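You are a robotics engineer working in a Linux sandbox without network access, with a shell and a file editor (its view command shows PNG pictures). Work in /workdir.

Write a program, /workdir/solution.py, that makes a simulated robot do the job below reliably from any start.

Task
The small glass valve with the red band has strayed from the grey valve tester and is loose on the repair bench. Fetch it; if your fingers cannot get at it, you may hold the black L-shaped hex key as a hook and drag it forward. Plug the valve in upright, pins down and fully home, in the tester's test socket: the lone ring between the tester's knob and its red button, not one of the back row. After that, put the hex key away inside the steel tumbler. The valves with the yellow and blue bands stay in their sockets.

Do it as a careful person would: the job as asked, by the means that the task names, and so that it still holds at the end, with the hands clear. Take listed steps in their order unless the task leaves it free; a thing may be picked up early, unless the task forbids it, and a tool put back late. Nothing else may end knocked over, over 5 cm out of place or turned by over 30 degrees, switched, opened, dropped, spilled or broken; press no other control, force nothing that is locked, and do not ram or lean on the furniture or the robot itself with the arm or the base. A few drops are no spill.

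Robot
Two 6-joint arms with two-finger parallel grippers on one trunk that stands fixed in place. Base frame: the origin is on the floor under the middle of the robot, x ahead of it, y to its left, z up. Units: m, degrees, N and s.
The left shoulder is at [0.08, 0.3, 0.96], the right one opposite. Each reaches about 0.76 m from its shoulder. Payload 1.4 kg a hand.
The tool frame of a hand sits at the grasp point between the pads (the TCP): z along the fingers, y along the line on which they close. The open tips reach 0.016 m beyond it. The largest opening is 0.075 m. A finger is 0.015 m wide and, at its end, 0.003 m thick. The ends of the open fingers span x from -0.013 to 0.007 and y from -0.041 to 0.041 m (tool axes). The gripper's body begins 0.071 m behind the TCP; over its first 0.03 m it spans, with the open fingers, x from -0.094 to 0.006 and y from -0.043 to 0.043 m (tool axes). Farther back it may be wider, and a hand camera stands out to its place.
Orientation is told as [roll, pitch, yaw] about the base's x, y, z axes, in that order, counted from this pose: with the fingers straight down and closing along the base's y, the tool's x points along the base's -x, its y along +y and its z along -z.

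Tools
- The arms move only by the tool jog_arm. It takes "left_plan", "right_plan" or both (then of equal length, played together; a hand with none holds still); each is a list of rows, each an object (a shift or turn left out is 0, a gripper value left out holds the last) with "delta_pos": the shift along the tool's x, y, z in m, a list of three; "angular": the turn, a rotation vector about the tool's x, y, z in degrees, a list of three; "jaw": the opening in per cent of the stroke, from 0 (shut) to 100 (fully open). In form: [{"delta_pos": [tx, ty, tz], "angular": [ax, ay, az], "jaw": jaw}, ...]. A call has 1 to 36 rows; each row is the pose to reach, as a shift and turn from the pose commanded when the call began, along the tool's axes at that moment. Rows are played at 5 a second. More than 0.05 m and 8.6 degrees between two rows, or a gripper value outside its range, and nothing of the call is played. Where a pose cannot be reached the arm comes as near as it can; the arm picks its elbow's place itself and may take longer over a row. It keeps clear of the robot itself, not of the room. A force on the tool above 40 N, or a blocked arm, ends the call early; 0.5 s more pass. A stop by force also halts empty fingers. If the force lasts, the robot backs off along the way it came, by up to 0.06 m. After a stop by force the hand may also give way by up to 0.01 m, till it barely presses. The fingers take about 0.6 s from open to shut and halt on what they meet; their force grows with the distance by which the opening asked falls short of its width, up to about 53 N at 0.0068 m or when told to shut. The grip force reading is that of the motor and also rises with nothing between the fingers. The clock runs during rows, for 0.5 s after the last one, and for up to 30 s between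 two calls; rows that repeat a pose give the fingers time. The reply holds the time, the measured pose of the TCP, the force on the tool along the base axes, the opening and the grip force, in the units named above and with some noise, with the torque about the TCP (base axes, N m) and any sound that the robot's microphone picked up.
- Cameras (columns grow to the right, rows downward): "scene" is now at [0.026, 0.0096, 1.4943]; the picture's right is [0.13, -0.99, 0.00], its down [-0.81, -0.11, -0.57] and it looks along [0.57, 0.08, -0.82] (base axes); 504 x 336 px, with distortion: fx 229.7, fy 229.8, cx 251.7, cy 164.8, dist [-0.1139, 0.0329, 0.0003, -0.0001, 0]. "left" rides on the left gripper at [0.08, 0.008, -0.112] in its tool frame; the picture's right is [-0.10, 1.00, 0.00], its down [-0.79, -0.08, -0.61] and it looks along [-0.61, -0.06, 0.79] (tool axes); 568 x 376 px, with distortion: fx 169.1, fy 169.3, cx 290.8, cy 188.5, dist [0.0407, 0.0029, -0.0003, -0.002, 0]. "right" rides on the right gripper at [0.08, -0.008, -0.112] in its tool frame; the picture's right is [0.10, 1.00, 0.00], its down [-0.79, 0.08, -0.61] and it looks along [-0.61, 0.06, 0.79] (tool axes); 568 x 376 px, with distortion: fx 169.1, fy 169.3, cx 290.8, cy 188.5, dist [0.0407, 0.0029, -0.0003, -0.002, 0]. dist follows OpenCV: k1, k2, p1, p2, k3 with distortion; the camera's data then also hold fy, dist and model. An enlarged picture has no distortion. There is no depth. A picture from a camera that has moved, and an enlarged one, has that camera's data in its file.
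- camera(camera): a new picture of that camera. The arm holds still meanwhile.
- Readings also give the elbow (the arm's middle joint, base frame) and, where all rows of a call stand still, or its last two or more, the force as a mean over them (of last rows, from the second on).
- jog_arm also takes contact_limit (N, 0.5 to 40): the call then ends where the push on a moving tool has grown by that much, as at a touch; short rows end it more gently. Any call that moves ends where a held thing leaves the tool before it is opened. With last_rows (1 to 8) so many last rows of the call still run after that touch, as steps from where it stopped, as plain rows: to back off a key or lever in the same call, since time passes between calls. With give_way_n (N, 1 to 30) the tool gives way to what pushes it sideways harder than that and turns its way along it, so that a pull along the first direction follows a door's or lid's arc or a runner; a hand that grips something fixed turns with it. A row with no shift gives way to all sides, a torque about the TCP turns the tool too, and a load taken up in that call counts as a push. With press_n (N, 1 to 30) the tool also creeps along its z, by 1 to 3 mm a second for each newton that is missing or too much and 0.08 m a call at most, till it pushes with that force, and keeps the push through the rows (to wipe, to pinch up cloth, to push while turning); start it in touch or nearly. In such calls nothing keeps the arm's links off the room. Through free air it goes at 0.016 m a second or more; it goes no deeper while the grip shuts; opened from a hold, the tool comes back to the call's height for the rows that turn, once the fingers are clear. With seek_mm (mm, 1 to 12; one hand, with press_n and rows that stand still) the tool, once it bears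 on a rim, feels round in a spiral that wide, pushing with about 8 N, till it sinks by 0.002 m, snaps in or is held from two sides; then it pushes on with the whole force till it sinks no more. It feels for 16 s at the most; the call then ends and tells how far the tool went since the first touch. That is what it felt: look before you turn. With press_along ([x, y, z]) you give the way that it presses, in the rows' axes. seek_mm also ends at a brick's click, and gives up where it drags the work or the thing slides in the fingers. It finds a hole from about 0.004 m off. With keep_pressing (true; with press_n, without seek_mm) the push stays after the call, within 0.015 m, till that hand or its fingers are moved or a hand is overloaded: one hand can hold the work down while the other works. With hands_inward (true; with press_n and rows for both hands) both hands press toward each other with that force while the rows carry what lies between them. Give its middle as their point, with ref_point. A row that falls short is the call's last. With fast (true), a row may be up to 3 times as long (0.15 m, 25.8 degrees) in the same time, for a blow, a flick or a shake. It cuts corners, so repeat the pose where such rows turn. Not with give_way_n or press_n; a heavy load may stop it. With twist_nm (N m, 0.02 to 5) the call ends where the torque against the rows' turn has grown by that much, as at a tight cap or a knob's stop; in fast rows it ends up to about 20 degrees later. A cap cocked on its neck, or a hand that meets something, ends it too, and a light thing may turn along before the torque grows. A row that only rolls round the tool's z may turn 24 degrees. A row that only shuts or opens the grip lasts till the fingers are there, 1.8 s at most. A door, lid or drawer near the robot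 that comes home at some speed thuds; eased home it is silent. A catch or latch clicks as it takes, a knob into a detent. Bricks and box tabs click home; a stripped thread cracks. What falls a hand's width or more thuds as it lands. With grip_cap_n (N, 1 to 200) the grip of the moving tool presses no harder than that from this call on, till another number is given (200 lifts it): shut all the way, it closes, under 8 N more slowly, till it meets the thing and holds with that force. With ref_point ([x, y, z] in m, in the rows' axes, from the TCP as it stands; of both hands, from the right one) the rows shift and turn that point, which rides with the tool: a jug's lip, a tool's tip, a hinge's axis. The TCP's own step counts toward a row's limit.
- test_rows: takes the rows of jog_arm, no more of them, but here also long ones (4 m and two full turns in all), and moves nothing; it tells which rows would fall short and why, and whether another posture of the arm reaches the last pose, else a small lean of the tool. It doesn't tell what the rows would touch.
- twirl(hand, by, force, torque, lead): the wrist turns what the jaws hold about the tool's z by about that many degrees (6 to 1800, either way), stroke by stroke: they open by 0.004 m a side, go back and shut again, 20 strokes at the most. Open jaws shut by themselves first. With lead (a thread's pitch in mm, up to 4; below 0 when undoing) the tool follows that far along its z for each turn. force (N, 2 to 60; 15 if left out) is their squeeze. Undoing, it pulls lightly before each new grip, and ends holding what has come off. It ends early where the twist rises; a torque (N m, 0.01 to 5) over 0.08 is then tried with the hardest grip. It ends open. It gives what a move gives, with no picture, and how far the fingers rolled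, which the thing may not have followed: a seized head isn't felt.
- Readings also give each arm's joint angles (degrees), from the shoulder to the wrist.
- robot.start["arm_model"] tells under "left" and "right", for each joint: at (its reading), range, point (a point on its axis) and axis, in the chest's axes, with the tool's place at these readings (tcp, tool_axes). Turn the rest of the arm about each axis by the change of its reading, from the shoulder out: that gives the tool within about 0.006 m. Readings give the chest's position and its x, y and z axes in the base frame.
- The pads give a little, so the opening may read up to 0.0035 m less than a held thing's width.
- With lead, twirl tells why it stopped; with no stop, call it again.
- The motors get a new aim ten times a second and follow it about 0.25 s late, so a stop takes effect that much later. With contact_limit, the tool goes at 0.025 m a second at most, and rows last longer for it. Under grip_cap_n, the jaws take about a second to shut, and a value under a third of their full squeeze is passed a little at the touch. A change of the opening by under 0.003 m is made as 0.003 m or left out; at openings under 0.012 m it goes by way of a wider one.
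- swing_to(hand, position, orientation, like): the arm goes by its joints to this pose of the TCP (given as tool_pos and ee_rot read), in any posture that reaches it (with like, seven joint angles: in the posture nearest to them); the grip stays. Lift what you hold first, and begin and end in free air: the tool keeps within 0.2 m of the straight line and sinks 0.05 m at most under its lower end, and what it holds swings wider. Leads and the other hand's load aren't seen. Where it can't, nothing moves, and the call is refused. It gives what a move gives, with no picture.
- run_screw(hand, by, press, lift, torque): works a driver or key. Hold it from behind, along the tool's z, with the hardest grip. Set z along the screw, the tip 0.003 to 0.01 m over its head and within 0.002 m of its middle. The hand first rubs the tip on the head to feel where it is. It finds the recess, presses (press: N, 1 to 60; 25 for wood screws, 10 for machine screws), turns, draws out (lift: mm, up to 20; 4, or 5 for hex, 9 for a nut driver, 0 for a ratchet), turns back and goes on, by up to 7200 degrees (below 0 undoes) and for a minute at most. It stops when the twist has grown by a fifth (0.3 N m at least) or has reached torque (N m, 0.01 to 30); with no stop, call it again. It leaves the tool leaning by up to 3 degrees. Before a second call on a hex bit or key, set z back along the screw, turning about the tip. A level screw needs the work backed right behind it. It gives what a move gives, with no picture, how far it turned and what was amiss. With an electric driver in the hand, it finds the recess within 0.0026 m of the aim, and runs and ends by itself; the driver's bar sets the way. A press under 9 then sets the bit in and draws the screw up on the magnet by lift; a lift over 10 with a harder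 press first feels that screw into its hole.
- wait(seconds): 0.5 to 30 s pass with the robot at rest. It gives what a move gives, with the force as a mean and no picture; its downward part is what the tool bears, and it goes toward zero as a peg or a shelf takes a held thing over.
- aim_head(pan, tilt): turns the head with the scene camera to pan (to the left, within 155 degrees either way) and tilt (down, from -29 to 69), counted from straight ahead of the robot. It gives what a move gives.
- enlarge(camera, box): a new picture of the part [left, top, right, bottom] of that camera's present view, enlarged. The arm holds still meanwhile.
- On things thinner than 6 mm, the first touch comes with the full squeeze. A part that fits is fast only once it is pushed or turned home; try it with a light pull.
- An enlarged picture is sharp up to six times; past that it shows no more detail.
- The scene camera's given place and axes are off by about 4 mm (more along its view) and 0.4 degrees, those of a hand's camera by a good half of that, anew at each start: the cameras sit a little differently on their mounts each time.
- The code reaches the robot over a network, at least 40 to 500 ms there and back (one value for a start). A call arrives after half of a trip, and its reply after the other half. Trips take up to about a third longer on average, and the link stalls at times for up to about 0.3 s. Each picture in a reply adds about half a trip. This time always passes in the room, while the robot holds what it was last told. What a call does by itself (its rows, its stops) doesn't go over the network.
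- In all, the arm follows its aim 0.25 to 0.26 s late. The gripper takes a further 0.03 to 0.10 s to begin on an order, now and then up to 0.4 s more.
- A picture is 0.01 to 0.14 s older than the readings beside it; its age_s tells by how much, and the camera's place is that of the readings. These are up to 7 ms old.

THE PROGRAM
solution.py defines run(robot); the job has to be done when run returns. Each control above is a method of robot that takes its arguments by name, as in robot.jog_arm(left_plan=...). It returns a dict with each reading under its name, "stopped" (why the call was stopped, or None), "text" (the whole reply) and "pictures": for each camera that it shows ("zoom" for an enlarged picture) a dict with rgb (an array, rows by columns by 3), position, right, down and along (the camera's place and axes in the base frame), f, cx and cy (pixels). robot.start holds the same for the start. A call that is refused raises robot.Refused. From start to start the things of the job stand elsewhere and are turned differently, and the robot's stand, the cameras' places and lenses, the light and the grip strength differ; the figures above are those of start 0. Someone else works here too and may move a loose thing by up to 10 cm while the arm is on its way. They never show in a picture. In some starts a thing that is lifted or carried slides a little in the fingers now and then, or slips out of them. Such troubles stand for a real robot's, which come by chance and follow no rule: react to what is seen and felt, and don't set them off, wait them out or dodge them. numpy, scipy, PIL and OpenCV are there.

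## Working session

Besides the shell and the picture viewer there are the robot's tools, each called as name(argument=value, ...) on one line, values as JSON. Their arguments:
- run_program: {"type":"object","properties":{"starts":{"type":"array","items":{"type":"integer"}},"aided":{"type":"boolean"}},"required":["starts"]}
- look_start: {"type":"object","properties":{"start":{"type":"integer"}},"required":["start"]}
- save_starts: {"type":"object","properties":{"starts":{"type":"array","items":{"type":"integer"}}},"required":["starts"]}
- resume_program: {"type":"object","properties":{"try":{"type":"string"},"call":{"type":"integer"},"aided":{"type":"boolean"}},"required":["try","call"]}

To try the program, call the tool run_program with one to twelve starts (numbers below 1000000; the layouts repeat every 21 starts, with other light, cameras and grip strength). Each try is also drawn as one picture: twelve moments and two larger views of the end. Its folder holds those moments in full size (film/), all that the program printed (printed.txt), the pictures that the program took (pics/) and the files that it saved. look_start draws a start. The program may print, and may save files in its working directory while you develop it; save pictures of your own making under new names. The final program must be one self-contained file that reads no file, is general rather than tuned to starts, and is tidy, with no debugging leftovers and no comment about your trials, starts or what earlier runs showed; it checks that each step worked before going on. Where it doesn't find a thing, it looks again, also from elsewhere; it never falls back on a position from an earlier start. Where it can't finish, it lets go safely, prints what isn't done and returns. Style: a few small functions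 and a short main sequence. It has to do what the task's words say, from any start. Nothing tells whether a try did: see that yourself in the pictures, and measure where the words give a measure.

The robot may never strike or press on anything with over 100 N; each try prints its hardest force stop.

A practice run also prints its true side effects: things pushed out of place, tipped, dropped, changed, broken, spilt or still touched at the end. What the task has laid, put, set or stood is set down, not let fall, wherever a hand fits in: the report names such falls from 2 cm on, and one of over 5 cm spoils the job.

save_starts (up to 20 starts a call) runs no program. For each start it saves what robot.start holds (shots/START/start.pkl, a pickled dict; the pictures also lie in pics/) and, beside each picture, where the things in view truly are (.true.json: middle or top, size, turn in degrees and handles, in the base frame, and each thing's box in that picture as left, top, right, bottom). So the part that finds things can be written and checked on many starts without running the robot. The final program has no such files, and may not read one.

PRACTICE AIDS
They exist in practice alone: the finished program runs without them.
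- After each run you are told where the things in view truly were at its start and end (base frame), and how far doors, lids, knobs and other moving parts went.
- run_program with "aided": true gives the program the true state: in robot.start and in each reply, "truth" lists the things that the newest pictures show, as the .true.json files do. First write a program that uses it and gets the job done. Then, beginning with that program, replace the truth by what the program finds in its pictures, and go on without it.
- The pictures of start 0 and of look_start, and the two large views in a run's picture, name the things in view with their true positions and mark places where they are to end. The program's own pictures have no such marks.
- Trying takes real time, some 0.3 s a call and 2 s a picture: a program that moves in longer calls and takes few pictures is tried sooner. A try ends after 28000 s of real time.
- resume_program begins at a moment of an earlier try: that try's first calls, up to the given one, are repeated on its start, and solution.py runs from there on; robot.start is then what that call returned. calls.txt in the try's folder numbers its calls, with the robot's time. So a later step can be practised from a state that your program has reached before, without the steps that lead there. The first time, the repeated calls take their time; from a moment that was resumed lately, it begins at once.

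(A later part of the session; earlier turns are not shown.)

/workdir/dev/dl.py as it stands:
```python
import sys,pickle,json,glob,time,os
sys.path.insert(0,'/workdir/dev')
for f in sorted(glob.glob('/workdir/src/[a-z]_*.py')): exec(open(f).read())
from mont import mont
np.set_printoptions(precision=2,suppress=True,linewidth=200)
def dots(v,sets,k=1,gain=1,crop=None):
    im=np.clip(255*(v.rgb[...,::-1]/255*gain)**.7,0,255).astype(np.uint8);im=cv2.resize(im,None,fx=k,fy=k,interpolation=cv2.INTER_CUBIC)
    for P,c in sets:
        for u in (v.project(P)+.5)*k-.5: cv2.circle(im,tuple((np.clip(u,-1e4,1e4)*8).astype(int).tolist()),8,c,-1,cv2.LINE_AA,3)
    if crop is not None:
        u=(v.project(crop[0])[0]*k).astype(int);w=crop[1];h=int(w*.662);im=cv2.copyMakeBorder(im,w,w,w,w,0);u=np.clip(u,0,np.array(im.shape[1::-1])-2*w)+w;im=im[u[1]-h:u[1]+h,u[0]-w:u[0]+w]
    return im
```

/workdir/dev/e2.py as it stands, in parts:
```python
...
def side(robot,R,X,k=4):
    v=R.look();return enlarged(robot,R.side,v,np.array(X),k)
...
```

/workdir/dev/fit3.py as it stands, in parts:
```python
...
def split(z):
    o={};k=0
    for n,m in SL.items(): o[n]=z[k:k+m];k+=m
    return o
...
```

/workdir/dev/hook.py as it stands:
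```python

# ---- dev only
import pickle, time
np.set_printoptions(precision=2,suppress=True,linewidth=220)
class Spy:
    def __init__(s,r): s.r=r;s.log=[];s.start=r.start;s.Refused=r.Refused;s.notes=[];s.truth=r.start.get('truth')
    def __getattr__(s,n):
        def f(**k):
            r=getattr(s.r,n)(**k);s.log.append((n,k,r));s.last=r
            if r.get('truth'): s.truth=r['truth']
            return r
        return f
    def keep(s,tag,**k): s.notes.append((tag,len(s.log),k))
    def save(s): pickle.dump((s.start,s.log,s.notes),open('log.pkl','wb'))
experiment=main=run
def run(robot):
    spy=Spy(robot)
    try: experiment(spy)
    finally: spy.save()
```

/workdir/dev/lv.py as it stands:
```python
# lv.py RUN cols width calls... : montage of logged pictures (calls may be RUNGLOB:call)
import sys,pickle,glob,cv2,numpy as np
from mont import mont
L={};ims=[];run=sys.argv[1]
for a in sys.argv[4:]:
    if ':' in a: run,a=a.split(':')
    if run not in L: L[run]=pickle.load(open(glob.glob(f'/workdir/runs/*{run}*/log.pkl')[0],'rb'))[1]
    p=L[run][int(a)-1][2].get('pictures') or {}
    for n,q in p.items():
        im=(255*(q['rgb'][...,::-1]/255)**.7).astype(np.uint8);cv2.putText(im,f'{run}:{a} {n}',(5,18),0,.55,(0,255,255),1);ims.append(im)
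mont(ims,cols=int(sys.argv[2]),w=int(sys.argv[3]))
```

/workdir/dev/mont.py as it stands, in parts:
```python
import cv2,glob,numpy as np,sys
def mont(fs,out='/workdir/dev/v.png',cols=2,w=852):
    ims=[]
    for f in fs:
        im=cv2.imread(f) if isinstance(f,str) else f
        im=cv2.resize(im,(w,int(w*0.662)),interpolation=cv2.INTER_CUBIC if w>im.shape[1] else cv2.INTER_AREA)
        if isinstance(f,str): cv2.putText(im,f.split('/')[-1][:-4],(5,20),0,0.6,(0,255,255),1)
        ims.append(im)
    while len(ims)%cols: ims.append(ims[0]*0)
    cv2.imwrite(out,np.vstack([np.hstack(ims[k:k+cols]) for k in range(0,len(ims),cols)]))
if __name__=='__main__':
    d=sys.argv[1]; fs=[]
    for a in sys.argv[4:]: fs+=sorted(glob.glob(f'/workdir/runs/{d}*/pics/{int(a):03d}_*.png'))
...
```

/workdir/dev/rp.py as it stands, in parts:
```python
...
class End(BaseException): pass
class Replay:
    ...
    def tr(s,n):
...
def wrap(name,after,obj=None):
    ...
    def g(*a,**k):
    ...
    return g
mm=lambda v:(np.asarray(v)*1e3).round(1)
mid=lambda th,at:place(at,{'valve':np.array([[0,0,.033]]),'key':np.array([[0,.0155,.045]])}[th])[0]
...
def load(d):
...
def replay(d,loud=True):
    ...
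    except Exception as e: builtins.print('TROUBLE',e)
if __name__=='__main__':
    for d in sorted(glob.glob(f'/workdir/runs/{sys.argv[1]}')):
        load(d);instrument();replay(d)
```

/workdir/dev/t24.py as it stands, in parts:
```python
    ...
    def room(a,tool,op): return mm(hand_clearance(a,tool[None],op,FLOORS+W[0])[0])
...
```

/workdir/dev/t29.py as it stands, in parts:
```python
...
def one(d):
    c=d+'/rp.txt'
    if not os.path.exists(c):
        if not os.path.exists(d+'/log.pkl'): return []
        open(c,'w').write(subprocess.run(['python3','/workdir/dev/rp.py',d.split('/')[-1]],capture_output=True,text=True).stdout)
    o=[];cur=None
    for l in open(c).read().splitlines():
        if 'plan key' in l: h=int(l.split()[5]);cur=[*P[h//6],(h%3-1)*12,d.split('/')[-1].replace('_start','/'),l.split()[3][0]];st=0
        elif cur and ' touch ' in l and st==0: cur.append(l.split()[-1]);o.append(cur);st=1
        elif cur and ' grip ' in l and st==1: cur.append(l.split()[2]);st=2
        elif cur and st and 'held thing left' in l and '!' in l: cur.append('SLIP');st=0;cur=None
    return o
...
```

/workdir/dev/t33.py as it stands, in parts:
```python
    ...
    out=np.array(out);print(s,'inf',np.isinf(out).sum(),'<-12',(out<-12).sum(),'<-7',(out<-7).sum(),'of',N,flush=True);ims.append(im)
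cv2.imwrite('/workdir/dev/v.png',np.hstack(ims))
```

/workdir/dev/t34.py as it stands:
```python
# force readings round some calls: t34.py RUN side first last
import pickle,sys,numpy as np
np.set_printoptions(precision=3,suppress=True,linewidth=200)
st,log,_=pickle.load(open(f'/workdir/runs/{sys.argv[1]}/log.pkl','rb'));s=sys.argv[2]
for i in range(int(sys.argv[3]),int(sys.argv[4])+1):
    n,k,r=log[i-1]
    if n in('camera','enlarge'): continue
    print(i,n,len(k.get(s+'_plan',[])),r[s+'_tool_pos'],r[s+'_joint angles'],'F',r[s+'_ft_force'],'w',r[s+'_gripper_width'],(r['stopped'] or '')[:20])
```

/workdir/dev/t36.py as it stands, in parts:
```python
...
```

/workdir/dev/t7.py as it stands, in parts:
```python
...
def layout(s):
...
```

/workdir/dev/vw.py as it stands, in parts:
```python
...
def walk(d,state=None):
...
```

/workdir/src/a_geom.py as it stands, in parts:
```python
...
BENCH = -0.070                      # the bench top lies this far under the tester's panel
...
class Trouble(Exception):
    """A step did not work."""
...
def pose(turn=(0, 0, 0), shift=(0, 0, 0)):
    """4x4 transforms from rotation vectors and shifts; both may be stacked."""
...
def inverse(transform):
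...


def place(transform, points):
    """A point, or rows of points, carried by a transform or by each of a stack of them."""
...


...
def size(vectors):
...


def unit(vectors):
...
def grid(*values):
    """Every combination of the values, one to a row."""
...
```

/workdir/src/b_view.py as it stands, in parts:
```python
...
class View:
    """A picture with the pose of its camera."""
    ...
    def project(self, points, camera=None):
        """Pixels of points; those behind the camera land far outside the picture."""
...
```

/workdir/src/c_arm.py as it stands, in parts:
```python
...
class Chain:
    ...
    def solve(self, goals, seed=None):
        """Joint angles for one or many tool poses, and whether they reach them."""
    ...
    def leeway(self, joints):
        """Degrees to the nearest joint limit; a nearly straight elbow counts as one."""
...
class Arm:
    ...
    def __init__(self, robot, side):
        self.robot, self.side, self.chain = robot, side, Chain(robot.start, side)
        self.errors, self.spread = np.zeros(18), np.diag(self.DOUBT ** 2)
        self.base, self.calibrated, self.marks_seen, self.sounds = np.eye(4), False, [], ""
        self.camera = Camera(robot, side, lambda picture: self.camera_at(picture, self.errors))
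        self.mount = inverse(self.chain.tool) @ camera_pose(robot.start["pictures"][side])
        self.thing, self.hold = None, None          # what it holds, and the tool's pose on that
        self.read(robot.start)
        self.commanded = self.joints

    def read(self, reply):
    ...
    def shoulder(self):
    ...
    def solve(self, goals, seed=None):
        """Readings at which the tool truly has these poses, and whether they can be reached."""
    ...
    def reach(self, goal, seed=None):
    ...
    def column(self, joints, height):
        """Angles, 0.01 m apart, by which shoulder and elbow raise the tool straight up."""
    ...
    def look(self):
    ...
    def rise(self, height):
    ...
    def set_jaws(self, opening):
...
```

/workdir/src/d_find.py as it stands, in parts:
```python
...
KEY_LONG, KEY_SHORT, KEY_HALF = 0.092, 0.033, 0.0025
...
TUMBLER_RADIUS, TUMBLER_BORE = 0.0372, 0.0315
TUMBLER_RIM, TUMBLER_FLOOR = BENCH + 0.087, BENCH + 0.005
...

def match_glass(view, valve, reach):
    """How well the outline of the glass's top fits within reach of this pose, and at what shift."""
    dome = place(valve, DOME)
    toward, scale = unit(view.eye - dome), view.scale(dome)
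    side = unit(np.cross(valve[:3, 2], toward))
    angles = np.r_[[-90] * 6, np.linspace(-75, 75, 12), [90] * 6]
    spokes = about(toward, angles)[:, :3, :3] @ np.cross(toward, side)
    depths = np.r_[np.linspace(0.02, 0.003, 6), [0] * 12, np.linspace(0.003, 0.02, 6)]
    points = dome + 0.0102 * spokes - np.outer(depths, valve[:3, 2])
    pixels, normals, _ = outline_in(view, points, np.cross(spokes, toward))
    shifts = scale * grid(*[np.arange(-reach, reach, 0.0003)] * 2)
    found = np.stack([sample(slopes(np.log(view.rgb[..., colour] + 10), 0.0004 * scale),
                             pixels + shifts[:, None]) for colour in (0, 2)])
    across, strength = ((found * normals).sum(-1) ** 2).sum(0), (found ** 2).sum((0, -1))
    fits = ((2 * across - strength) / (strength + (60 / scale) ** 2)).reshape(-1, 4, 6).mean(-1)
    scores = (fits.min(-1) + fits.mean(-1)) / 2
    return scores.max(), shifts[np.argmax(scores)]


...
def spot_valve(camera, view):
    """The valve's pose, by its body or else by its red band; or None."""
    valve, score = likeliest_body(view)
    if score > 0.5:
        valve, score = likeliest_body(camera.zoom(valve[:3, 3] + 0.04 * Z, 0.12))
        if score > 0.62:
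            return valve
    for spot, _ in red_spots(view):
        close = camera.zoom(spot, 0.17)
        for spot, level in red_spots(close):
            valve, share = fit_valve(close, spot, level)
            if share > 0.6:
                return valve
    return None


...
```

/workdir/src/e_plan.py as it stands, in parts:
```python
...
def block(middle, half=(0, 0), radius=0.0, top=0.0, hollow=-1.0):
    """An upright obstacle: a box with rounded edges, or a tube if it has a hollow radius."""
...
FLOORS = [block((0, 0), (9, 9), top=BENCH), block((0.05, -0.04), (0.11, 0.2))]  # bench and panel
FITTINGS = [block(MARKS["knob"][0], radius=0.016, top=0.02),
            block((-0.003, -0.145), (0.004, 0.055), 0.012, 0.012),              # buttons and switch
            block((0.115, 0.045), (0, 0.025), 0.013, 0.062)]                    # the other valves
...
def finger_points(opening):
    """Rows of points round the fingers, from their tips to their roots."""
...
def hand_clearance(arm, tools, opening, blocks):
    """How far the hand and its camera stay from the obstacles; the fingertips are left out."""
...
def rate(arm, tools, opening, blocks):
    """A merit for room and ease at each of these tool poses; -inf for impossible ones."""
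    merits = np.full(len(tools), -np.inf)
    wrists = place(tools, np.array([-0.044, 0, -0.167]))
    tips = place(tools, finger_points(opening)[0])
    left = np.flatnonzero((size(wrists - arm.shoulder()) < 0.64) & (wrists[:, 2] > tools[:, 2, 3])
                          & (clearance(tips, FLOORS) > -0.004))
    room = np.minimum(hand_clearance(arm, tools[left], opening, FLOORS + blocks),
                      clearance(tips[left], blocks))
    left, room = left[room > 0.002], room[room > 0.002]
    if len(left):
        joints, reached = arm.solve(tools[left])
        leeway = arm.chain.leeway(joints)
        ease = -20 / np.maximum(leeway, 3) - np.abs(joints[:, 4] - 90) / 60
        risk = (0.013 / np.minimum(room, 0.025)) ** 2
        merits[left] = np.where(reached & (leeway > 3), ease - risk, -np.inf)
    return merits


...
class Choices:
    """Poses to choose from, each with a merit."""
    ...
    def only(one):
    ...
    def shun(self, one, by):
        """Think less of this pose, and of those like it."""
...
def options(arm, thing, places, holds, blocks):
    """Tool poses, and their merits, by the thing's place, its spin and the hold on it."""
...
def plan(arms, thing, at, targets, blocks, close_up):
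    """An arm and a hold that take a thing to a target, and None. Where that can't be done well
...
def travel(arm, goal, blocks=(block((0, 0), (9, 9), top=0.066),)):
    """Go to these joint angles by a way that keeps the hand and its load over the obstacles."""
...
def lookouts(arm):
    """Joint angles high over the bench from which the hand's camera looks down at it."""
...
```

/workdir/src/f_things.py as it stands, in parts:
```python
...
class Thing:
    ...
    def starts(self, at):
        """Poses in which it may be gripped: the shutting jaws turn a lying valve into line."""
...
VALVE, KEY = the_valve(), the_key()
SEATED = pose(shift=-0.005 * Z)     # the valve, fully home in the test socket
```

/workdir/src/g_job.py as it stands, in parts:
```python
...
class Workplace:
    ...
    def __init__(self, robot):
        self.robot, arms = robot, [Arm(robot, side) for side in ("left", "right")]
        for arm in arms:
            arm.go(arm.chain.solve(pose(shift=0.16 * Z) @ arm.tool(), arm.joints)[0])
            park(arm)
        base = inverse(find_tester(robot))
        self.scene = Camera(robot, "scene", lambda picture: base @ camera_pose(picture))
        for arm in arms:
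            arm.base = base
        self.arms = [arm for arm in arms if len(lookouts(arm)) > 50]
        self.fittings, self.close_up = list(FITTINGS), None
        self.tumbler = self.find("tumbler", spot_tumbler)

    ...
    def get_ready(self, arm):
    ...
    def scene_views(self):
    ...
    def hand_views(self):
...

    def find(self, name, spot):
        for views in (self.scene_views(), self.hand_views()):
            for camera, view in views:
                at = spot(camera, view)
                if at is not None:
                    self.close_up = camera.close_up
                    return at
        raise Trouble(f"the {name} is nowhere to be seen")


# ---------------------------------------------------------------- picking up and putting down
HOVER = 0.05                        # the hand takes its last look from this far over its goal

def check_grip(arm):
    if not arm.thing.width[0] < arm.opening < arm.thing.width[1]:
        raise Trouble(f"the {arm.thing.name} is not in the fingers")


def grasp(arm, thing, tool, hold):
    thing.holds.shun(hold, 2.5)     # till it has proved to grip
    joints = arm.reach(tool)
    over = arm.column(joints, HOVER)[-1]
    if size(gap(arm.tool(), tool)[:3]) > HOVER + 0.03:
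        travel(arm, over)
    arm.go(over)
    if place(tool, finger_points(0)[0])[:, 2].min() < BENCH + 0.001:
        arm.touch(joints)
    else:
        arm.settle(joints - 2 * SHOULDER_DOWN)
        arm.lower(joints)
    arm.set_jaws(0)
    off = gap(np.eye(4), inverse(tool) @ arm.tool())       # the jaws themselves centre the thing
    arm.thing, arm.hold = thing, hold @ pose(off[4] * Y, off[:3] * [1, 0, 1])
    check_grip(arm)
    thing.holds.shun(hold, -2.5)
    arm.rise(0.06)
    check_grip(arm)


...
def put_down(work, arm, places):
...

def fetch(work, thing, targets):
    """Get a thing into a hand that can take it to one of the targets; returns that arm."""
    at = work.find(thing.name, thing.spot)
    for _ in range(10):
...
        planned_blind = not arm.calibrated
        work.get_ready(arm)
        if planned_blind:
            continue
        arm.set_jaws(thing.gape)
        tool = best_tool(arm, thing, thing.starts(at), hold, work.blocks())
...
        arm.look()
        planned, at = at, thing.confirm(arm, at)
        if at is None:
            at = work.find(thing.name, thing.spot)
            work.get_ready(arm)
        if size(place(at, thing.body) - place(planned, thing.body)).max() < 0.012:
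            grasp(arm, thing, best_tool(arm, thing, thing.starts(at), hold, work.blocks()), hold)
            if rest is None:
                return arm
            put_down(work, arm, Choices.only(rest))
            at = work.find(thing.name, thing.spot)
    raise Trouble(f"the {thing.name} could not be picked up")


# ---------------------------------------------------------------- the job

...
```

```bash
cd /workdir && sed -n 60,80p dev/rp.py; grep -E "^(1[0-3]|5[0-9]|6[0-9]) body" runs/035_start145/rp.txt | head; cat > dev/t38.py <<'E'
# why best_tool fails / confirm scores: t38.py RUN
import sys
src=open('/workdir/dev/rp.py').read().split("if __name__")[0];exec(src)
_ins=instrument
def instrument():
    global best_tool
    bt=best_tool
    def b(arm,thing,places,hold,blocks):
        tools,merits=options(arm,thing,places,Choices.only(hold),blocks);T=tools.reshape(-1,4,4)
        if thing is VALVE:
            w=size(place(T,np.array([-0.044,0,-0.167]))-arm.shoulder());q,ok=arm.solve(T);room=hand_clearance(arm,T,thing.gape,FLOORS+blocks);j=np.argmin(w)
            print(R.i,'best_tool z%.3f'%places.poses[0][2,3],'merit %.1f'%merits.max(),'wrist %.4f'%w[j],'ok',ok[j],q[j].round(),'lee %.0f'%arm.chain.leeway(q[j]),'room',mm(room[j]),'lean %.0f'%np.degrees(np.arccos(-hold[2,2])))
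        return bt(arm,thing,places,hold,blocks)
    best_tool=b
    wrap('match_glass',lambda r,v,va,re:print(R.i,'glass %.2f'%r[0],r[1].round()) if re>.008 else 0)
    def stop(r,*a):
        if R.i>60: raise End('enough')
    wrap('park',stop);wrap('line_up',lambda *a:(_ for _ in ()).throw(End('enough')))
for d in sys.argv[1:]: print(d);replay('/workdir/runs/'+d,False)
E
timeout 550 python3 dev/t38.py 035_start145 034_start116 035_start107 035_start134 035_start141 035_start139 2>&1 | cut -c1-140
```

```text
def replay(d,loud=True):
    global R,LOUD
    R=Replay(d);LOUD=loud;builtins.print('==',d.split('/')[-1],len(R.log),'calls')
    try: run(R)
    except End as e: builtins.print('END',e)
    except Exception as e: builtins.print('TROUBLE',e)
if __name__=='__main__':
    for d in sorted(glob.glob(f'/workdir/runs/{sys.argv[1]}')):
        load(d);instrument();replay(d)
12 body 0.72 [ 74.  260.4 -37. ] [ 74 260 -37] yaw0 tilt0
13 body 0.91 [ 73.8 259.1 -37. ] [ 74 260 -37] yaw0 tilt0
54 body 0.52 [ 21.4 285.6 -37. ] [-29 128  33] yaw-8 tilt0
55 body 0.65 [ 21.2 285.5 -37. ] [-29 128  33] yaw-8 tilt0
62 body 0.53 [ 21.4 285.6 -37. ] [-29 128  33] yaw-8 tilt0
63 body 0.64 [ 21.2 285.5 -37. ] [-29 128  33] yaw-8 tilt0
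035_start145
== 035_start145 294 calls
A try went wrong: the left hand has no room there with the valve.
A try went wrong: the valve is not in the fingers.
A try went wrong: the valve is not in the fingers.
A try went wrong: the valve is not in the fingers.
A try went wrong: the valve is not in the fingers.
A try went wrong: the valve is not in the fingers.
A try went wrong: the valve is not in the fingers.
A try went wrong: the valve is not in the fingers.
A try went wrong: the valve is not in the fingers.
A try went wrong: the valve is not in the fingers.
A try went wrong: the valve is not in the fingers.
A try went wrong: the valve is not in the fingers.
Not done: plugging the valve in and putting the key away, as every try went wrong.
034_start116
== 034_start116 149 calls
A try went wrong: the left hand has no room there with the valve.
END diverged at 44: jog_arm vs camera
035_start107
== 035_start107 125 calls
END diverged at 39: jog_arm vs camera
035_start134
== 035_start134 125 calls
A try went wrong: the valve is not in the fingers.
END diverged at 38: camera vs jog_arm
035_start141
== 035_start141 141 calls
END diverged at 39: jog_arm vs camera
035_start139
== 035_start139 120 calls
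END diverged at 40: jog_arm vs camera
```

```bash
cd /workdir; sed -i "s#print(d);replay('/workdir/runs/'+d,False)#load('/workdir/runs/'+d);instrument();replay('/workdir/runs/'+d,False)#" dev/t38.py && (timeout 550 python3 dev/t38.py 035_start145 034_start116 > /tmp/a.txt 2>&1 & timeout 550 python3 dev/t38.py 035_start107 035_start134 035_start141 035_start139 > /tmp/b.txt 2>&1; wait); cut -c1-140 /tmp/a.txt; grep -E "==|glass" /tmp/b.txt; grep -h -E "^[0-9]+ body" runs/03*/rp.txt runs/02*/rp.txt | awk '{print $3,$4,$5,$6,$7}' | tr -d '[]' | awk '{t=(($2-74)^2+($3-260)^2<100)?"T":"F"; print t,$1}' | sort | uniq -c | awk '{printf "%s %s x%s; ",$2,$3,$1}'
```

```text
== 035_start145 294 calls
26 best_tool z-0.070 merit -2.6 wrist 0.5295 ok True [ 15.  53.  75. -11.  87.   1.] lee 48 room 8.8 lean 61
29 glass 0.45 [14. 27.]
34 best_tool z-0.070 merit -2.6 wrist 0.5295 ok True [ 15.  53.  75. -11.  87.   1.] lee 48 room 8.8 lean 61
44 best_tool z0.025 merit -inf wrist 0.6025 ok False [38. 70. 21. 27. 91.  4.] lee -6 room 46.9 lean 62
A try went wrong: the left hand has no room there with the valve.
44 best_tool z0.000 merit -0.6 wrist 0.3097 ok False [ 28.  48. 142. -90. 121.  93.] lee -2 room -25.4 lean 62
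56 best_tool z-0.070 merit -1.9 wrist 0.5212 ok True [14. 49. 71. 12. 86. -0.] lee 44 room 11.0 lean 45
59 glass 0.26 [-29.  10.]
END enough
== 034_start116 149 calls
26 best_tool z-0.070 merit -2.6 wrist 0.5340 ok True [ 16.  51.  77. -13.  88.  -4.] lee 50 room 8.8 lean 61
29 glass 0.59 [-0. 21.]
29 best_tool z-0.070 merit -2.6 wrist 0.5340 ok True [ 16.  51.  76. -13.  88.  -4.] lee 49 room 8.8 lean 61
36 best_tool z0.025 merit -inf wrist 0.6024 ok False [39. 68. 22. 24. 93. -1.] lee -5 room 46.1 lean 62
A try went wrong: the left hand has no room there with the valve.
36 best_tool z0.000 merit -0.6 wrist 0.3094 ok False [ 29.  49. 142. -91.  87. -87.] lee -3 room -25.4 lean 62
59 best_tool z0.000 merit -1.8 wrist 0.5468 ok True [29. 44. 62. 25. 90. -0.] lee 35 room 18.5 lean 45
62 glass 0.58 [ 2. -2.]
62 best_tool z0.000 merit -1.8 wrist 0.5468 ok True [29. 44. 62. 25. 90. -0.] lee 35 room 18.5 lean 45
69 best_tool z0.025 merit -0.8 wrist 0.5339 ok True [17. 38. 67. 26. 90. -1.] lee 40 room 48.4 lean 45
70 best_tool z-0.005 merit -0.7 wrist 0.5241 ok True [17. 39. 73. 20. 90. -1.] lee 46 room 29.1 lean 45
END enough
== 035_start107 125 calls
29 glass 0.62 [-0.  5.]
== 035_start134 125 calls
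29 glass 0.75 [-8. 11.]
== 035_start141 141 calls
29 glass 0.75 [15. 30.]
== 035_start139 120 calls
29 glass 0.58 [ 8. 14.]
F 0.52 x4; F 0.53 x12; F 0.54 x4; F 0.55 x2; F 0.63 x6; F 0.64 x8; F 0.65 x8; T 0.72 x3; T 0.77 x2; T 0.78 x2; T 0.79 x1; T 0.80 x1; T 0.81 x2; T 0.82 x2; T 0.83 x5; T 0.84 x1; T 0.85 x1; T 0.86 x4; T 0.87 x4; T 0.88 x2; T 0.89 x4; T 0.90 x2; T 0.91 x4; T 0.92 x7; T 0.94 x2; T 0.95 x4; T 0.96 x4; T 0.97 x6; T 0.98 x5; T 0.99 x4; T 1.00 x2; 
```

```bash
cd /workdir && python3 - <<'E'
def sub(f,a,b):
    s=open('src/'+f).read();assert s.count(a)==1,(f,a,s.count(a));open('src/'+f,'w').write(s.replace(a,b))
sub('d_find.py','if score > 0.62:','if score > 0.72:')
sub('e_plan.py','ease = -20 / np.maximum(leeway, 3) - np.abs','ease = -(20 / np.maximum(leeway, 3)) ** 1.5 - np.abs')
sub('g_job.py','''        self.fittings, self.close_up = list(FITTINGS), None
''','''        self.fittings, self.close_up, self.doubted = list(FITTINGS), None, []
''')
sub('g_job.py','''    def find(self, name, spot):
        for views in (self.scene_views(), self.hand_views()):
            for camera, view in views:
                at = spot(camera, view)
                if at is not None:
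                    self.close_up = camera.close_up
                    return at
''','''    def find(self, name, spot):
        """Where a thing is. Places where a hand has found nothing wait for the next search."""
        for views in (self.scene_views(), self.hand_views()):
            for camera, view in views:
                at = spot(camera, view)
                if at is not None and all(size(at[:3, 3] - p) > 0.015 for p in self.doubted):
                    self.close_up = camera.close_up
                    return at
        self.doubted.clear()
''')
sub('g_job.py','''    thing.holds.shun(hold, 2.5)     # till it has proved to grip
''','')
sub('g_job.py','''    check_grip(arm)
    thing.holds.shun(hold, -2.5)
    arm.rise(0.06)
    check_grip(arm)
''','''    check_grip(arm)
''')
s=open('src/g_job.py').read()
a=s.index('def fetch(');b=s.index('# ---------------------------------------------------------------- the job')
s=s[:a]+'''def pick_up(work, arm, thing, planned, hold):
    """Take a last look and lift the thing. If it has moved meanwhile, return its new pose."""
    arm.set_jaws(thing.gape)
    tool = best_tool(arm, thing, thing.starts(planned), hold, work.blocks())
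    travel(arm, arm.column(arm.reach(tool), HOVER)[-1])
    arm.look()
    seen = thing.confirm(arm, planned)
    at = work.find(thing.name, thing.spot) if seen is None else seen
    if size(place(at, thing.body) - place(planned, thing.body)).max() > 0.012:
        return at
    work.get_ready(arm)
    try:
        grasp(arm, thing, best_tool(arm, thing, thing.starts(at), hold, work.blocks()), hold)
    except Trouble:
        thing.holds.shun(hold, 2.5)
        if seen is None:
            work.doubted.append(at[:3, 3])
        raise
    arm.rise(0.06)
    check_grip(arm)
    return None


def fetch(work, thing, targets):
    """Get a thing into a hand that can take it to one of the targets; returns that arm."""
    at = None
    for _ in range(10):
        at = work.find(thing.name, thing.spot) if at is None else at
        arm, hold, rest = plan(work.arms, thing, at, targets, work.blocks(), work.close_up)
        was_calibrated = arm.calibrated
        work.get_ready(arm)
        if was_calibrated:
            at = pick_up(work, arm, thing, at, hold)
        if arm.thing and rest is None:
            return arm
        if arm.thing:
            put_down(work, arm, Choices.only(rest))
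    raise Trouble(f"the {thing.name} could not be picked up")


'''+s[b:]
open('src/g_job.py','w').write(s)
E
awk 'length>100' src/*.py; timeout 300 python3 dev/rp.py 035_start107 > runs/035_start107/rp.txt 2>&1; grep -v -E "^[0-9]+ (key|tum|body|cal) " runs/035_start107/rp.txt | sed -n '/plan key/,$p' | cut -c1-90 | head -30
cat > dev/t39.py <<'E'
# valve plans with random arm errors: t39.py starts
exec(open('/workdir/dev/t7.py').read().split("if __name__")[0])
rng=np.random.default_rng(0)
for s in map(int,sys.argv[1:]):
    r,arms,T,S=layout(s);arms=[a for a in arms if len(lookouts(a))>50];I=inverse(S);o=[]
    tum=pose(shift=place(I,np.array([T['steel tumbler']['centre']]))[0]*[1,1,0]+TUMBLER_RIM*Z) if 'steel tumbler' in T else pose(shift=[-.1,-.15,TUMBLER_RIM])
    blocks=FITTINGS+[block(tum[:2,3],radius=TUMBLER_RADIUS,top=TUMBLER_RIM,hollow=.031)]
    for k in range(3):
        for a in arms: a.errors=np.r_[rng.normal(size=6)*[.7,.7,.9,2.5,1,1.5],rng.normal(size=3)*.7,rng.normal(size=3)*.004,np.zeros(6)]*(k>0)
        a,h,rest=plan(arms,VALVE,pose(shift=[.074,.26,BENCH]),Choices.only(SEATED),blocks,None)
        try: e=a.chain.leeway(a.reach(best_tool(a,VALVE,Choices.only(pose(shift=.025*Z) if rest is None else rest),h,blocks)))
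        except Trouble: e=-99
        o.append('%s lean%.0f %s lee%.0f'%(a.side[0],np.degrees(np.arccos(-h[2,2])),'direct' if rest is None else 'relay',e))
    print(s,' | '.join(o),flush=True)
E
(timeout 500 python3 dev/t39.py 11 19 0 1 3 4 5 6 7 8 > /tmp/a.txt 2>&1 & timeout 500 python3 dev/t39.py 9 10 12 13 14 15 16 17 18 20 44 > /tmp/b.txt 2>&1; wait); cat /tmp/a.txt /tmp/b.txt
```

```text
69 plan key left hold 16 None
73 confirm key [-104.1  220.5  -67.5]
78 touch [3.3 2.5 6.9] tips 6.8
A try went wrong: the key is not in the fingers.
94 plan key left hold 16 None
98 confirm key [-104.7  217.7  -67.5]
103 touch [-0.7 -0.1  0.7] tips 0.1
104 grip 4.2 [-106.6  218.5  -66.9]
105   moved key [-110  216  -16] yaw-70 tilt13
105 grip 4.2 [-107.5  219.3  -14.5]
106   moved key [ -50 -291  102] yaw77 tilt91
107   moved key [ -49 -288   92] yaw98 tilt89
107 grip 4.2 [ -50.  -291.4   96.2]
111   moved key [ -46 -282  -17] yaw158 tilt78
116 grip 4.2 [ -43.2 -288.5  -14.9]
117   moved key [ -38 -290  -20] yaw171 tilt69
11 l lean53 relay lee20 | l lean53 relay lee21 | l lean53 relay lee22
19 l lean53 relay lee20 | l lean53 relay lee45 | l lean53 relay lee44
0 l lean49 direct lee32 | l lean45 direct lee21 | l lean49 direct lee33
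1 l lean49 direct lee32 | l lean49 direct lee29 | l lean49 direct lee31
3 l lean49 direct lee18 | l lean49 direct lee18 | l lean49 direct lee14
4 l lean45 direct lee62 | l lean45 direct lee62 | l lean41 direct lee63
5 l lean49 direct lee32 | l lean49 direct lee26 | l lean49 direct lee32
6 l lean45 direct lee64 | l lean45 direct lee64 | l lean45 direct lee66
7 l lean49 direct lee32 | l lean49 direct lee31 | l lean45 direct lee20
8 l lean45 direct lee31 | l lean49 direct lee40 | l lean45 direct lee30
9 l lean49 direct lee32 | l lean45 direct lee20 | l lean45 direct lee20
10 l lean49 direct lee18 | l lean49 direct lee18 | l lean49 direct lee17
12 l lean49 direct lee32 | l lean45 direct lee21 | l lean49 direct lee33
13 l lean53 direct lee14 | l lean53 direct lee9 | l lean53 direct lee12
14 l lean49 direct lee32 | l lean49 direct lee31 | l lean49 direct lee28
15 l lean49 direct lee18 | l lean49 direct lee17 | l lean49 direct lee19
16 l lean53 direct lee14 | l lean53 direct lee16 | l lean53 direct lee15
17 l lean49 direct lee18 | l lean49 direct lee18 | l lean49 direct lee20
18 l lean49 direct lee32 | l lean49 direct lee31 | l lean45 direct lee19
20 l lean49 direct lee32 | l lean49 direct lee30 | l lean45 direct lee18
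44 l lean41 direct lee62 | l lean41 direct lee61 | l lean41 direct lee61
```

```bash
cd /workdir && python3 dev/t34.py 035_start107 left 74 80; python3 dev/t34.py 035_start107 left 99 104; python3 dev/t36.py 035_start107 left 78; grep -h " touch " runs/03[45]*/rp.txt | awk '{print $NF}' | awk '$1<30' | sort -n | tr '\n' ' '
```

```text
74 jog_arm 2 [0.1731, 0.5708, 0.8935] [-77.2, 20.1, 0.0, 103.3, 61.6, 79.6, 27.4] F [-0.5, -3.1, -1.1] w 0.0215 
75 jog_arm 5 [0.1732, 0.5751, 0.8501] [-77.2, 31.7, 0.0, 99.2, 61.9, 79.8, 27.1] F [-1.3, -3.9, 0.6] w 0.0215 
76 jog_arm 17 [0.1749, 0.5773, 0.8489] [-77.0, 32.2, 0.0, 98.6, 61.8, 79.7, 27.1] F [-0.1, 0.0, 0.0] w 0.0215 
77 jog_arm 4 [0.1748, 0.5769, 0.849] [-77.0, 32.7, 0.0, 98.0, 62.5, 79.6, 27.0] F [-1.0, -3.8, 7.7] w 0.0213 
78 jog_arm 2 [0.1742, 0.5769, 0.8488] [-77.1, 32.7, 0.0, 98.0, 62.5, 79.6, 27.0] F [-0.3, -4.7, 7.5] w 0.0213 
79 jog_arm 4 [0.179, 0.5797, 0.8484] [-76.9, 32.9, 0.0, 97.8, 61.7, 78.6, 26.5] F [0.5, -3.3, 7.5] w 0.0 
80 jog_arm 4 [0.1801, 0.5796, 0.8496] [-76.7, 32.8, 0.0, 97.7, 61.9, 78.3, 26.5] F [0.6, -1.6, -0.9] w 0.021 
99 jog_arm 2 [0.1712, 0.5617, 0.8925] [-78.0, 15.2, 0.0, 109.8, 56.6, 78.0, 27.7] F [-1.2, -3.3, -0.2] w 0.021 
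100 jog_arm 5 [0.1727, 0.5692, 0.85] [-78.0, 27.2, 0.0, 105.4, 56.5, 78.1, 27.7] F [-0.6, -3.1, 0.2] w 0.021 
101 jog_arm 17 [0.1741, 0.5708, 0.8473] [-77.8, 28.1, 0.0, 104.6, 56.5, 78.1, 27.6] F [0.1, 2.4, -0.5] w 0.021 
102 jog_arm 4 [0.1732, 0.5692, 0.8426] [-77.9, 29.6, 0.0, 104.2, 57.1, 78.1, 27.6] F [0.1, -2.6, 3.7] w 0.021 
103 jog_arm 2 [0.1735, 0.5691, 0.8424] [-77.8, 29.7, 0.0, 104.0, 57.2, 78.1, 27.6] F [-0.5, -2.8, 4.8] w 0.021 
104 jog_arm 4 [0.172, 0.5674, 0.8416] [-77.9, 29.9, 0.0, 104.0, 57.6, 78.4, 27.5] F [-1.7, -2.7, 5.2] w 0.0042 
78 tcp [-97.6 262.1 -45.4] x [-0.44 -0.83  0.33] y [-0.88  0.47 -0.01] z [-0.14 -0.29 -0.95]
   body 60.6 [-85.6 382.3  -9.4] [-94.  45. -71.]
   cam 82.4 [-120.4  213.1   82.4] [  92.6   -4.2 -103.2]
   fing 13.3 [-106.3  281.1  -56.7] [-15.7  16.6   6.3]
   joints at [[-367.0, 154.0, 28.0], [-351.0, 165.0, 69.0], [-228.0, 246.0, 288.0], [-38.0, 360.0, 169.0], [-22.0, 367.0, 87.0], [-60.0, 337.0, 64.0]]
-8.9 -2.1 -1.6 -1.4 -0.9 -0.8 -0.8 -0.5 -0.1 -0.1 0.1 0.1 1.8 2.0 2.0 2.0 3.0 3.8 6.8 
```

```bash
cd /workdir && cat > dev/t40.py <<'E'
# key confirm overlays: t40.py RUN...
import sys
exec(open('/workdir/dev/rp.py').read().split("if __name__")[0])
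ims=[]
def instrument():
    def after(r,a,at):
        v=View(R.last['pictures']['zoom'],a.camera.locate(R.last['pictures']['zoom']));L=np.r_[np.linspace(KEY_SHORT*Y,0*Z,5),np.linspace(0*Z,KEY_LONG*Z,12)]
        print(R.i,'marks',a.marks_seen,'prior',mm(mid('key',at)),'seen',None if r is None else mm(mid('key',r)),R.tr('key'),'err',a.errors[:6].round(1))
        ims.append(dots(v,[(place(at,L),(255,0,0))]+([(place(r,L),(0,0,255))] if r is not None else [])+[(place(a.tool(),finger_points(a.opening)[0]),(0,255,0))]))
    wrap('confirm',after,KEY)
for d in sys.argv[1:]: load('/workdir/runs/'+d);instrument();replay('/workdir/runs/'+d,False)
cv2.imwrite('/workdir/dev/v.png',np.hstack(ims[:3]))
E
timeout 400 python3 dev/t40.py 035_start107 | cut -c1-200;  grep -E "^[0-9]+ key" runs/035_start107/rp.txt | head -5
```

```text
== 035_start107 125 calls
73 marks [] prior [-104.2  218.2  -67.5] seen [-104.1  220.5  -67.5] [-104  217  -68] yaw-71 tilt0 err [0.4 1.4 0.1 1.6 1.5 2.4]
A try went wrong: the key is not in the fingers.
98 marks [] prior [-104.7  217.2  -67.5] seen [-104.7  217.7  -67.5] [-105  216  -68] yaw-70 tilt0 err [0.4 1.3 0.1 1.6 1.5 2.4]
69 key 1.20 [-104.  218.  -68.] [-104  217  -68] yaw-71 tilt0
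94 key 1.20 [-105.  217.  -68.] [-105  216  -68] yaw-70 tilt0
```

View /workdir/dev/v.png

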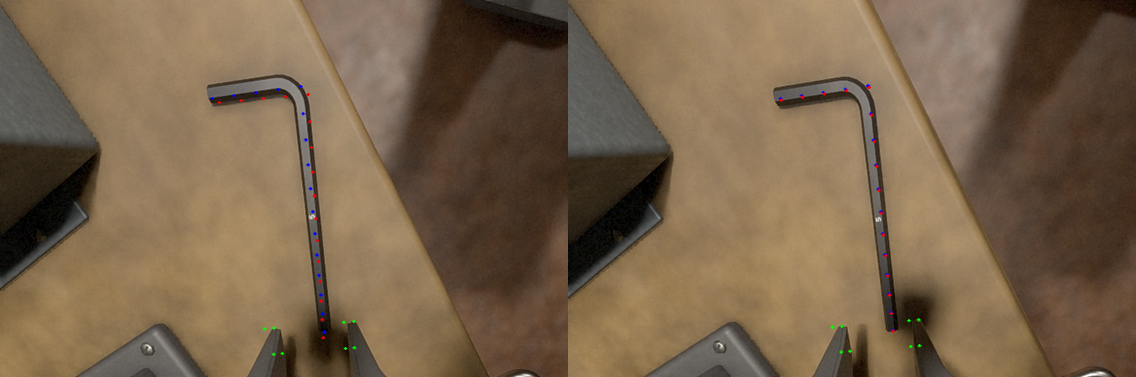

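```bash
cd /workdir && python3 - <<'E'
import pickle,numpy as np
st,log,_=pickle.load(open('runs/035_start107/log.pkl','rb'))
c=np.sqrt(.5);R=np.array([[c,c,0],[-c,c,0],[0,0,1]])
for i in (74,75,76,77,78,79,100,101,102,103,104):
    r=log[i-1][2];k=[t for t in r['truth'] if t['name']=='hex key']
    print(i,(R@r['left_ft_force']).round(1),(R@r['left_wrist_torque']).round(2),r['left_grip_force'],k and (k[0]['centre'],k[0]['yaw'],k[0]['tilt']))
E
python3 dev/lv.py 035_start107 2 700 68 69 2>&1 | tail -2; ls runs/035_start107/film
```

```text
74 [-2.5 -1.8 -1.1] [ 0.01 -0.04  0.05] 0.0 ([0.209, 0.53, 0.822], -71.0, 0)
75 [-3.7 -1.8  0.6] [-0.01  0.01  0.01] 0.1 ([0.209, 0.53, 0.822], -71.0, 0)
76 [-0.1  0.1  0. ] [ 0.01 -0.08 -0.02] 0.1 ([0.209, 0.53, 0.822], -71.0, 0)
77 [-3.4 -2.   7.7] [ 0.52 -0.48  0.09] 0.1 ([0.209, 0.53, 0.822], -71.0, 0)
78 [-3.5 -3.1  7.5] [ 0.68 -0.57  0.1 ] 0.0 ([0.209, 0.53, 0.822], -71.0, 0)
79 [-2.  -2.7  7.5] [ 0.66 -0.49 -0.07] 40.7 ([0.209, 0.53, 0.822], -71.0, 0)
100 [-2.6 -1.8  0.2] [ 0.03  0.   -0.01] 0.0 ([0.209, 0.529, 0.822], -70.0, 0)
101 [ 1.8  1.6 -0.5] [ 0.01 -0.02 -0.04] 0.0 ([0.209, 0.529, 0.822], -70.0, 0)
102 [-1.8 -1.9  3.7] [ 0.05  0.04 -0.03] 0.1 ([0.209, 0.529, 0.822], -70.0, 0)
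103 [-2.3 -1.6  4.8] [ 0.04  0.06 -0.03] 0.0 ([0.209, 0.529, 0.822], -70.0, 0)
104 [-3.1 -0.7  5.2] [ 0.17 -0.03 -0.03] 56.7 ([0.206, 0.527, 0.823], -71.0, 1)
00_0s.png
01_13s.png
02_38s.png
03_55s.png
04_69s.png
05_88s.png
06_104s.png
07_125s.png
08_142s.png
09_162s.png
10_193s.png
11_209s.png
```

```bash
cd /workdir && cat > dev/t41.py <<'E'
# hand model over scene pictures: t41.py RUN...  (side views of the hand)
exec(open('/workdir/dev/vw.py').read())
C=[]
for run in sys.argv[1:]:
    d=f'/workdir/runs/{run}';start,log,_=pickle.load(open(d+'/log.pkl','rb'));A={}
    for i,tag,v,tr,a in walk(run):
        if a is not None: A[a.side]=a
        if tag=='scene*':
            for a in A.values():
                T=a.tool();mid=place(T,np.array([-.04,0,-.04]));u=v.project(mid)[0]
                if 60<u[0]<440 and 50<u[1]<290:
                    side=abs(unit(v.eye-mid)@T[:3,1]);body=grid([-.094,.006],[-.043,.043],[-.071,-.1])
                    C.append((side,run,i,dots(v,[(place(T,finger_points(a.opening).reshape(-1,3)),(0,255,0)),(place(T,body),(0,0,255))],k=1.4,gain=1.6)))
C.sort(key=lambda c:-c[0]);print([(round(c[0],2),)+c[1:3] for c in C[:4]])
cv2.imwrite('/workdir/dev/v.png',np.vstack([np.hstack([c[3] for c in C[k:k+2]]) for k in(0,2)]))
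E
timeout 550 python3 dev/t41.py 035_start107 035_start134 035_start141 035_start139 034_start132 034_start136 034_start142 034_start123 034_start116 031_start109 031_start111 031_start119 031_start122 031_start125
```

```text
[(np.float64(0.44), '034_start116', 136), (np.float64(0.4), '034_start116', 140), (np.float64(0.39), '031_start109', 96), (np.float64(0.39), '031_start109', 97)]
```

View /workdir/dev/v.png

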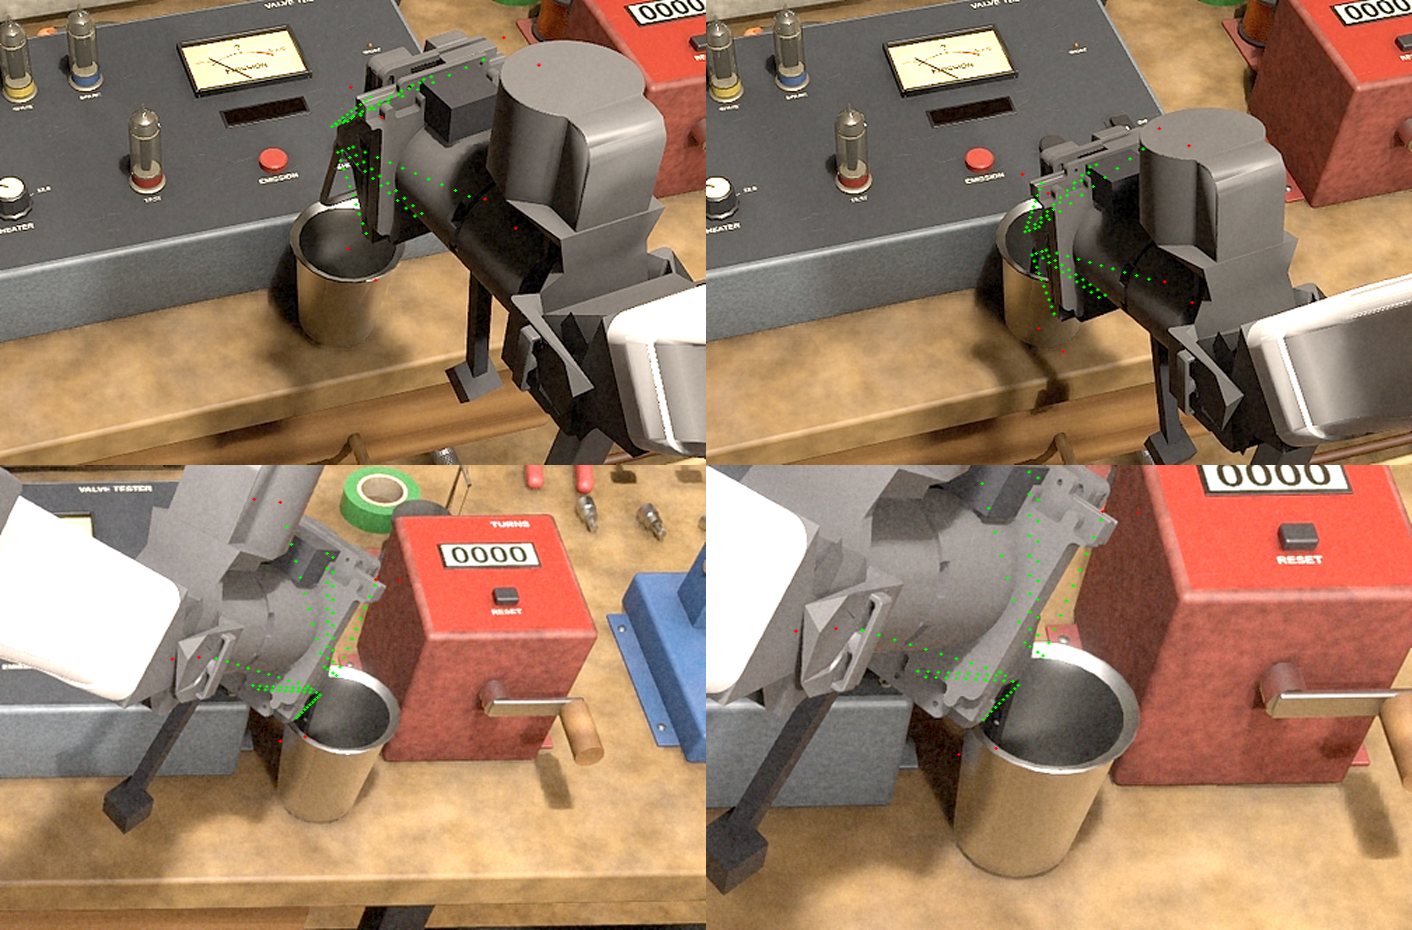

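```bash
cd /workdir; ls; wc -l src/*.py; cat dev/build.sh; ls runs | tail -5
```

```text
__pycache__
dev
pics
runs
shots
solution.py
src
start0
  117 src/a_geom.py
  214 src/b_view.py
  228 src/c_arm.py
  292 src/d_find.py
  187 src/e_plan.py
   76 src/f_things.py
  299 src/g_job.py
 1413 total
#!/bin/bash
# build.sh [experiment.py]: concatenates src/ (plus dev hook and experiment) into solution.py
cd /workdir
if [ -n "$1" ]; then cat src/[a-z]_*.py dev/hook.py "$1" > solution.py; else cat src/[a-z]_*.py > solution.py; fi
python3 -m py_compile solution.py
035_start130
035_start134
035_start139
035_start141
035_start145
```

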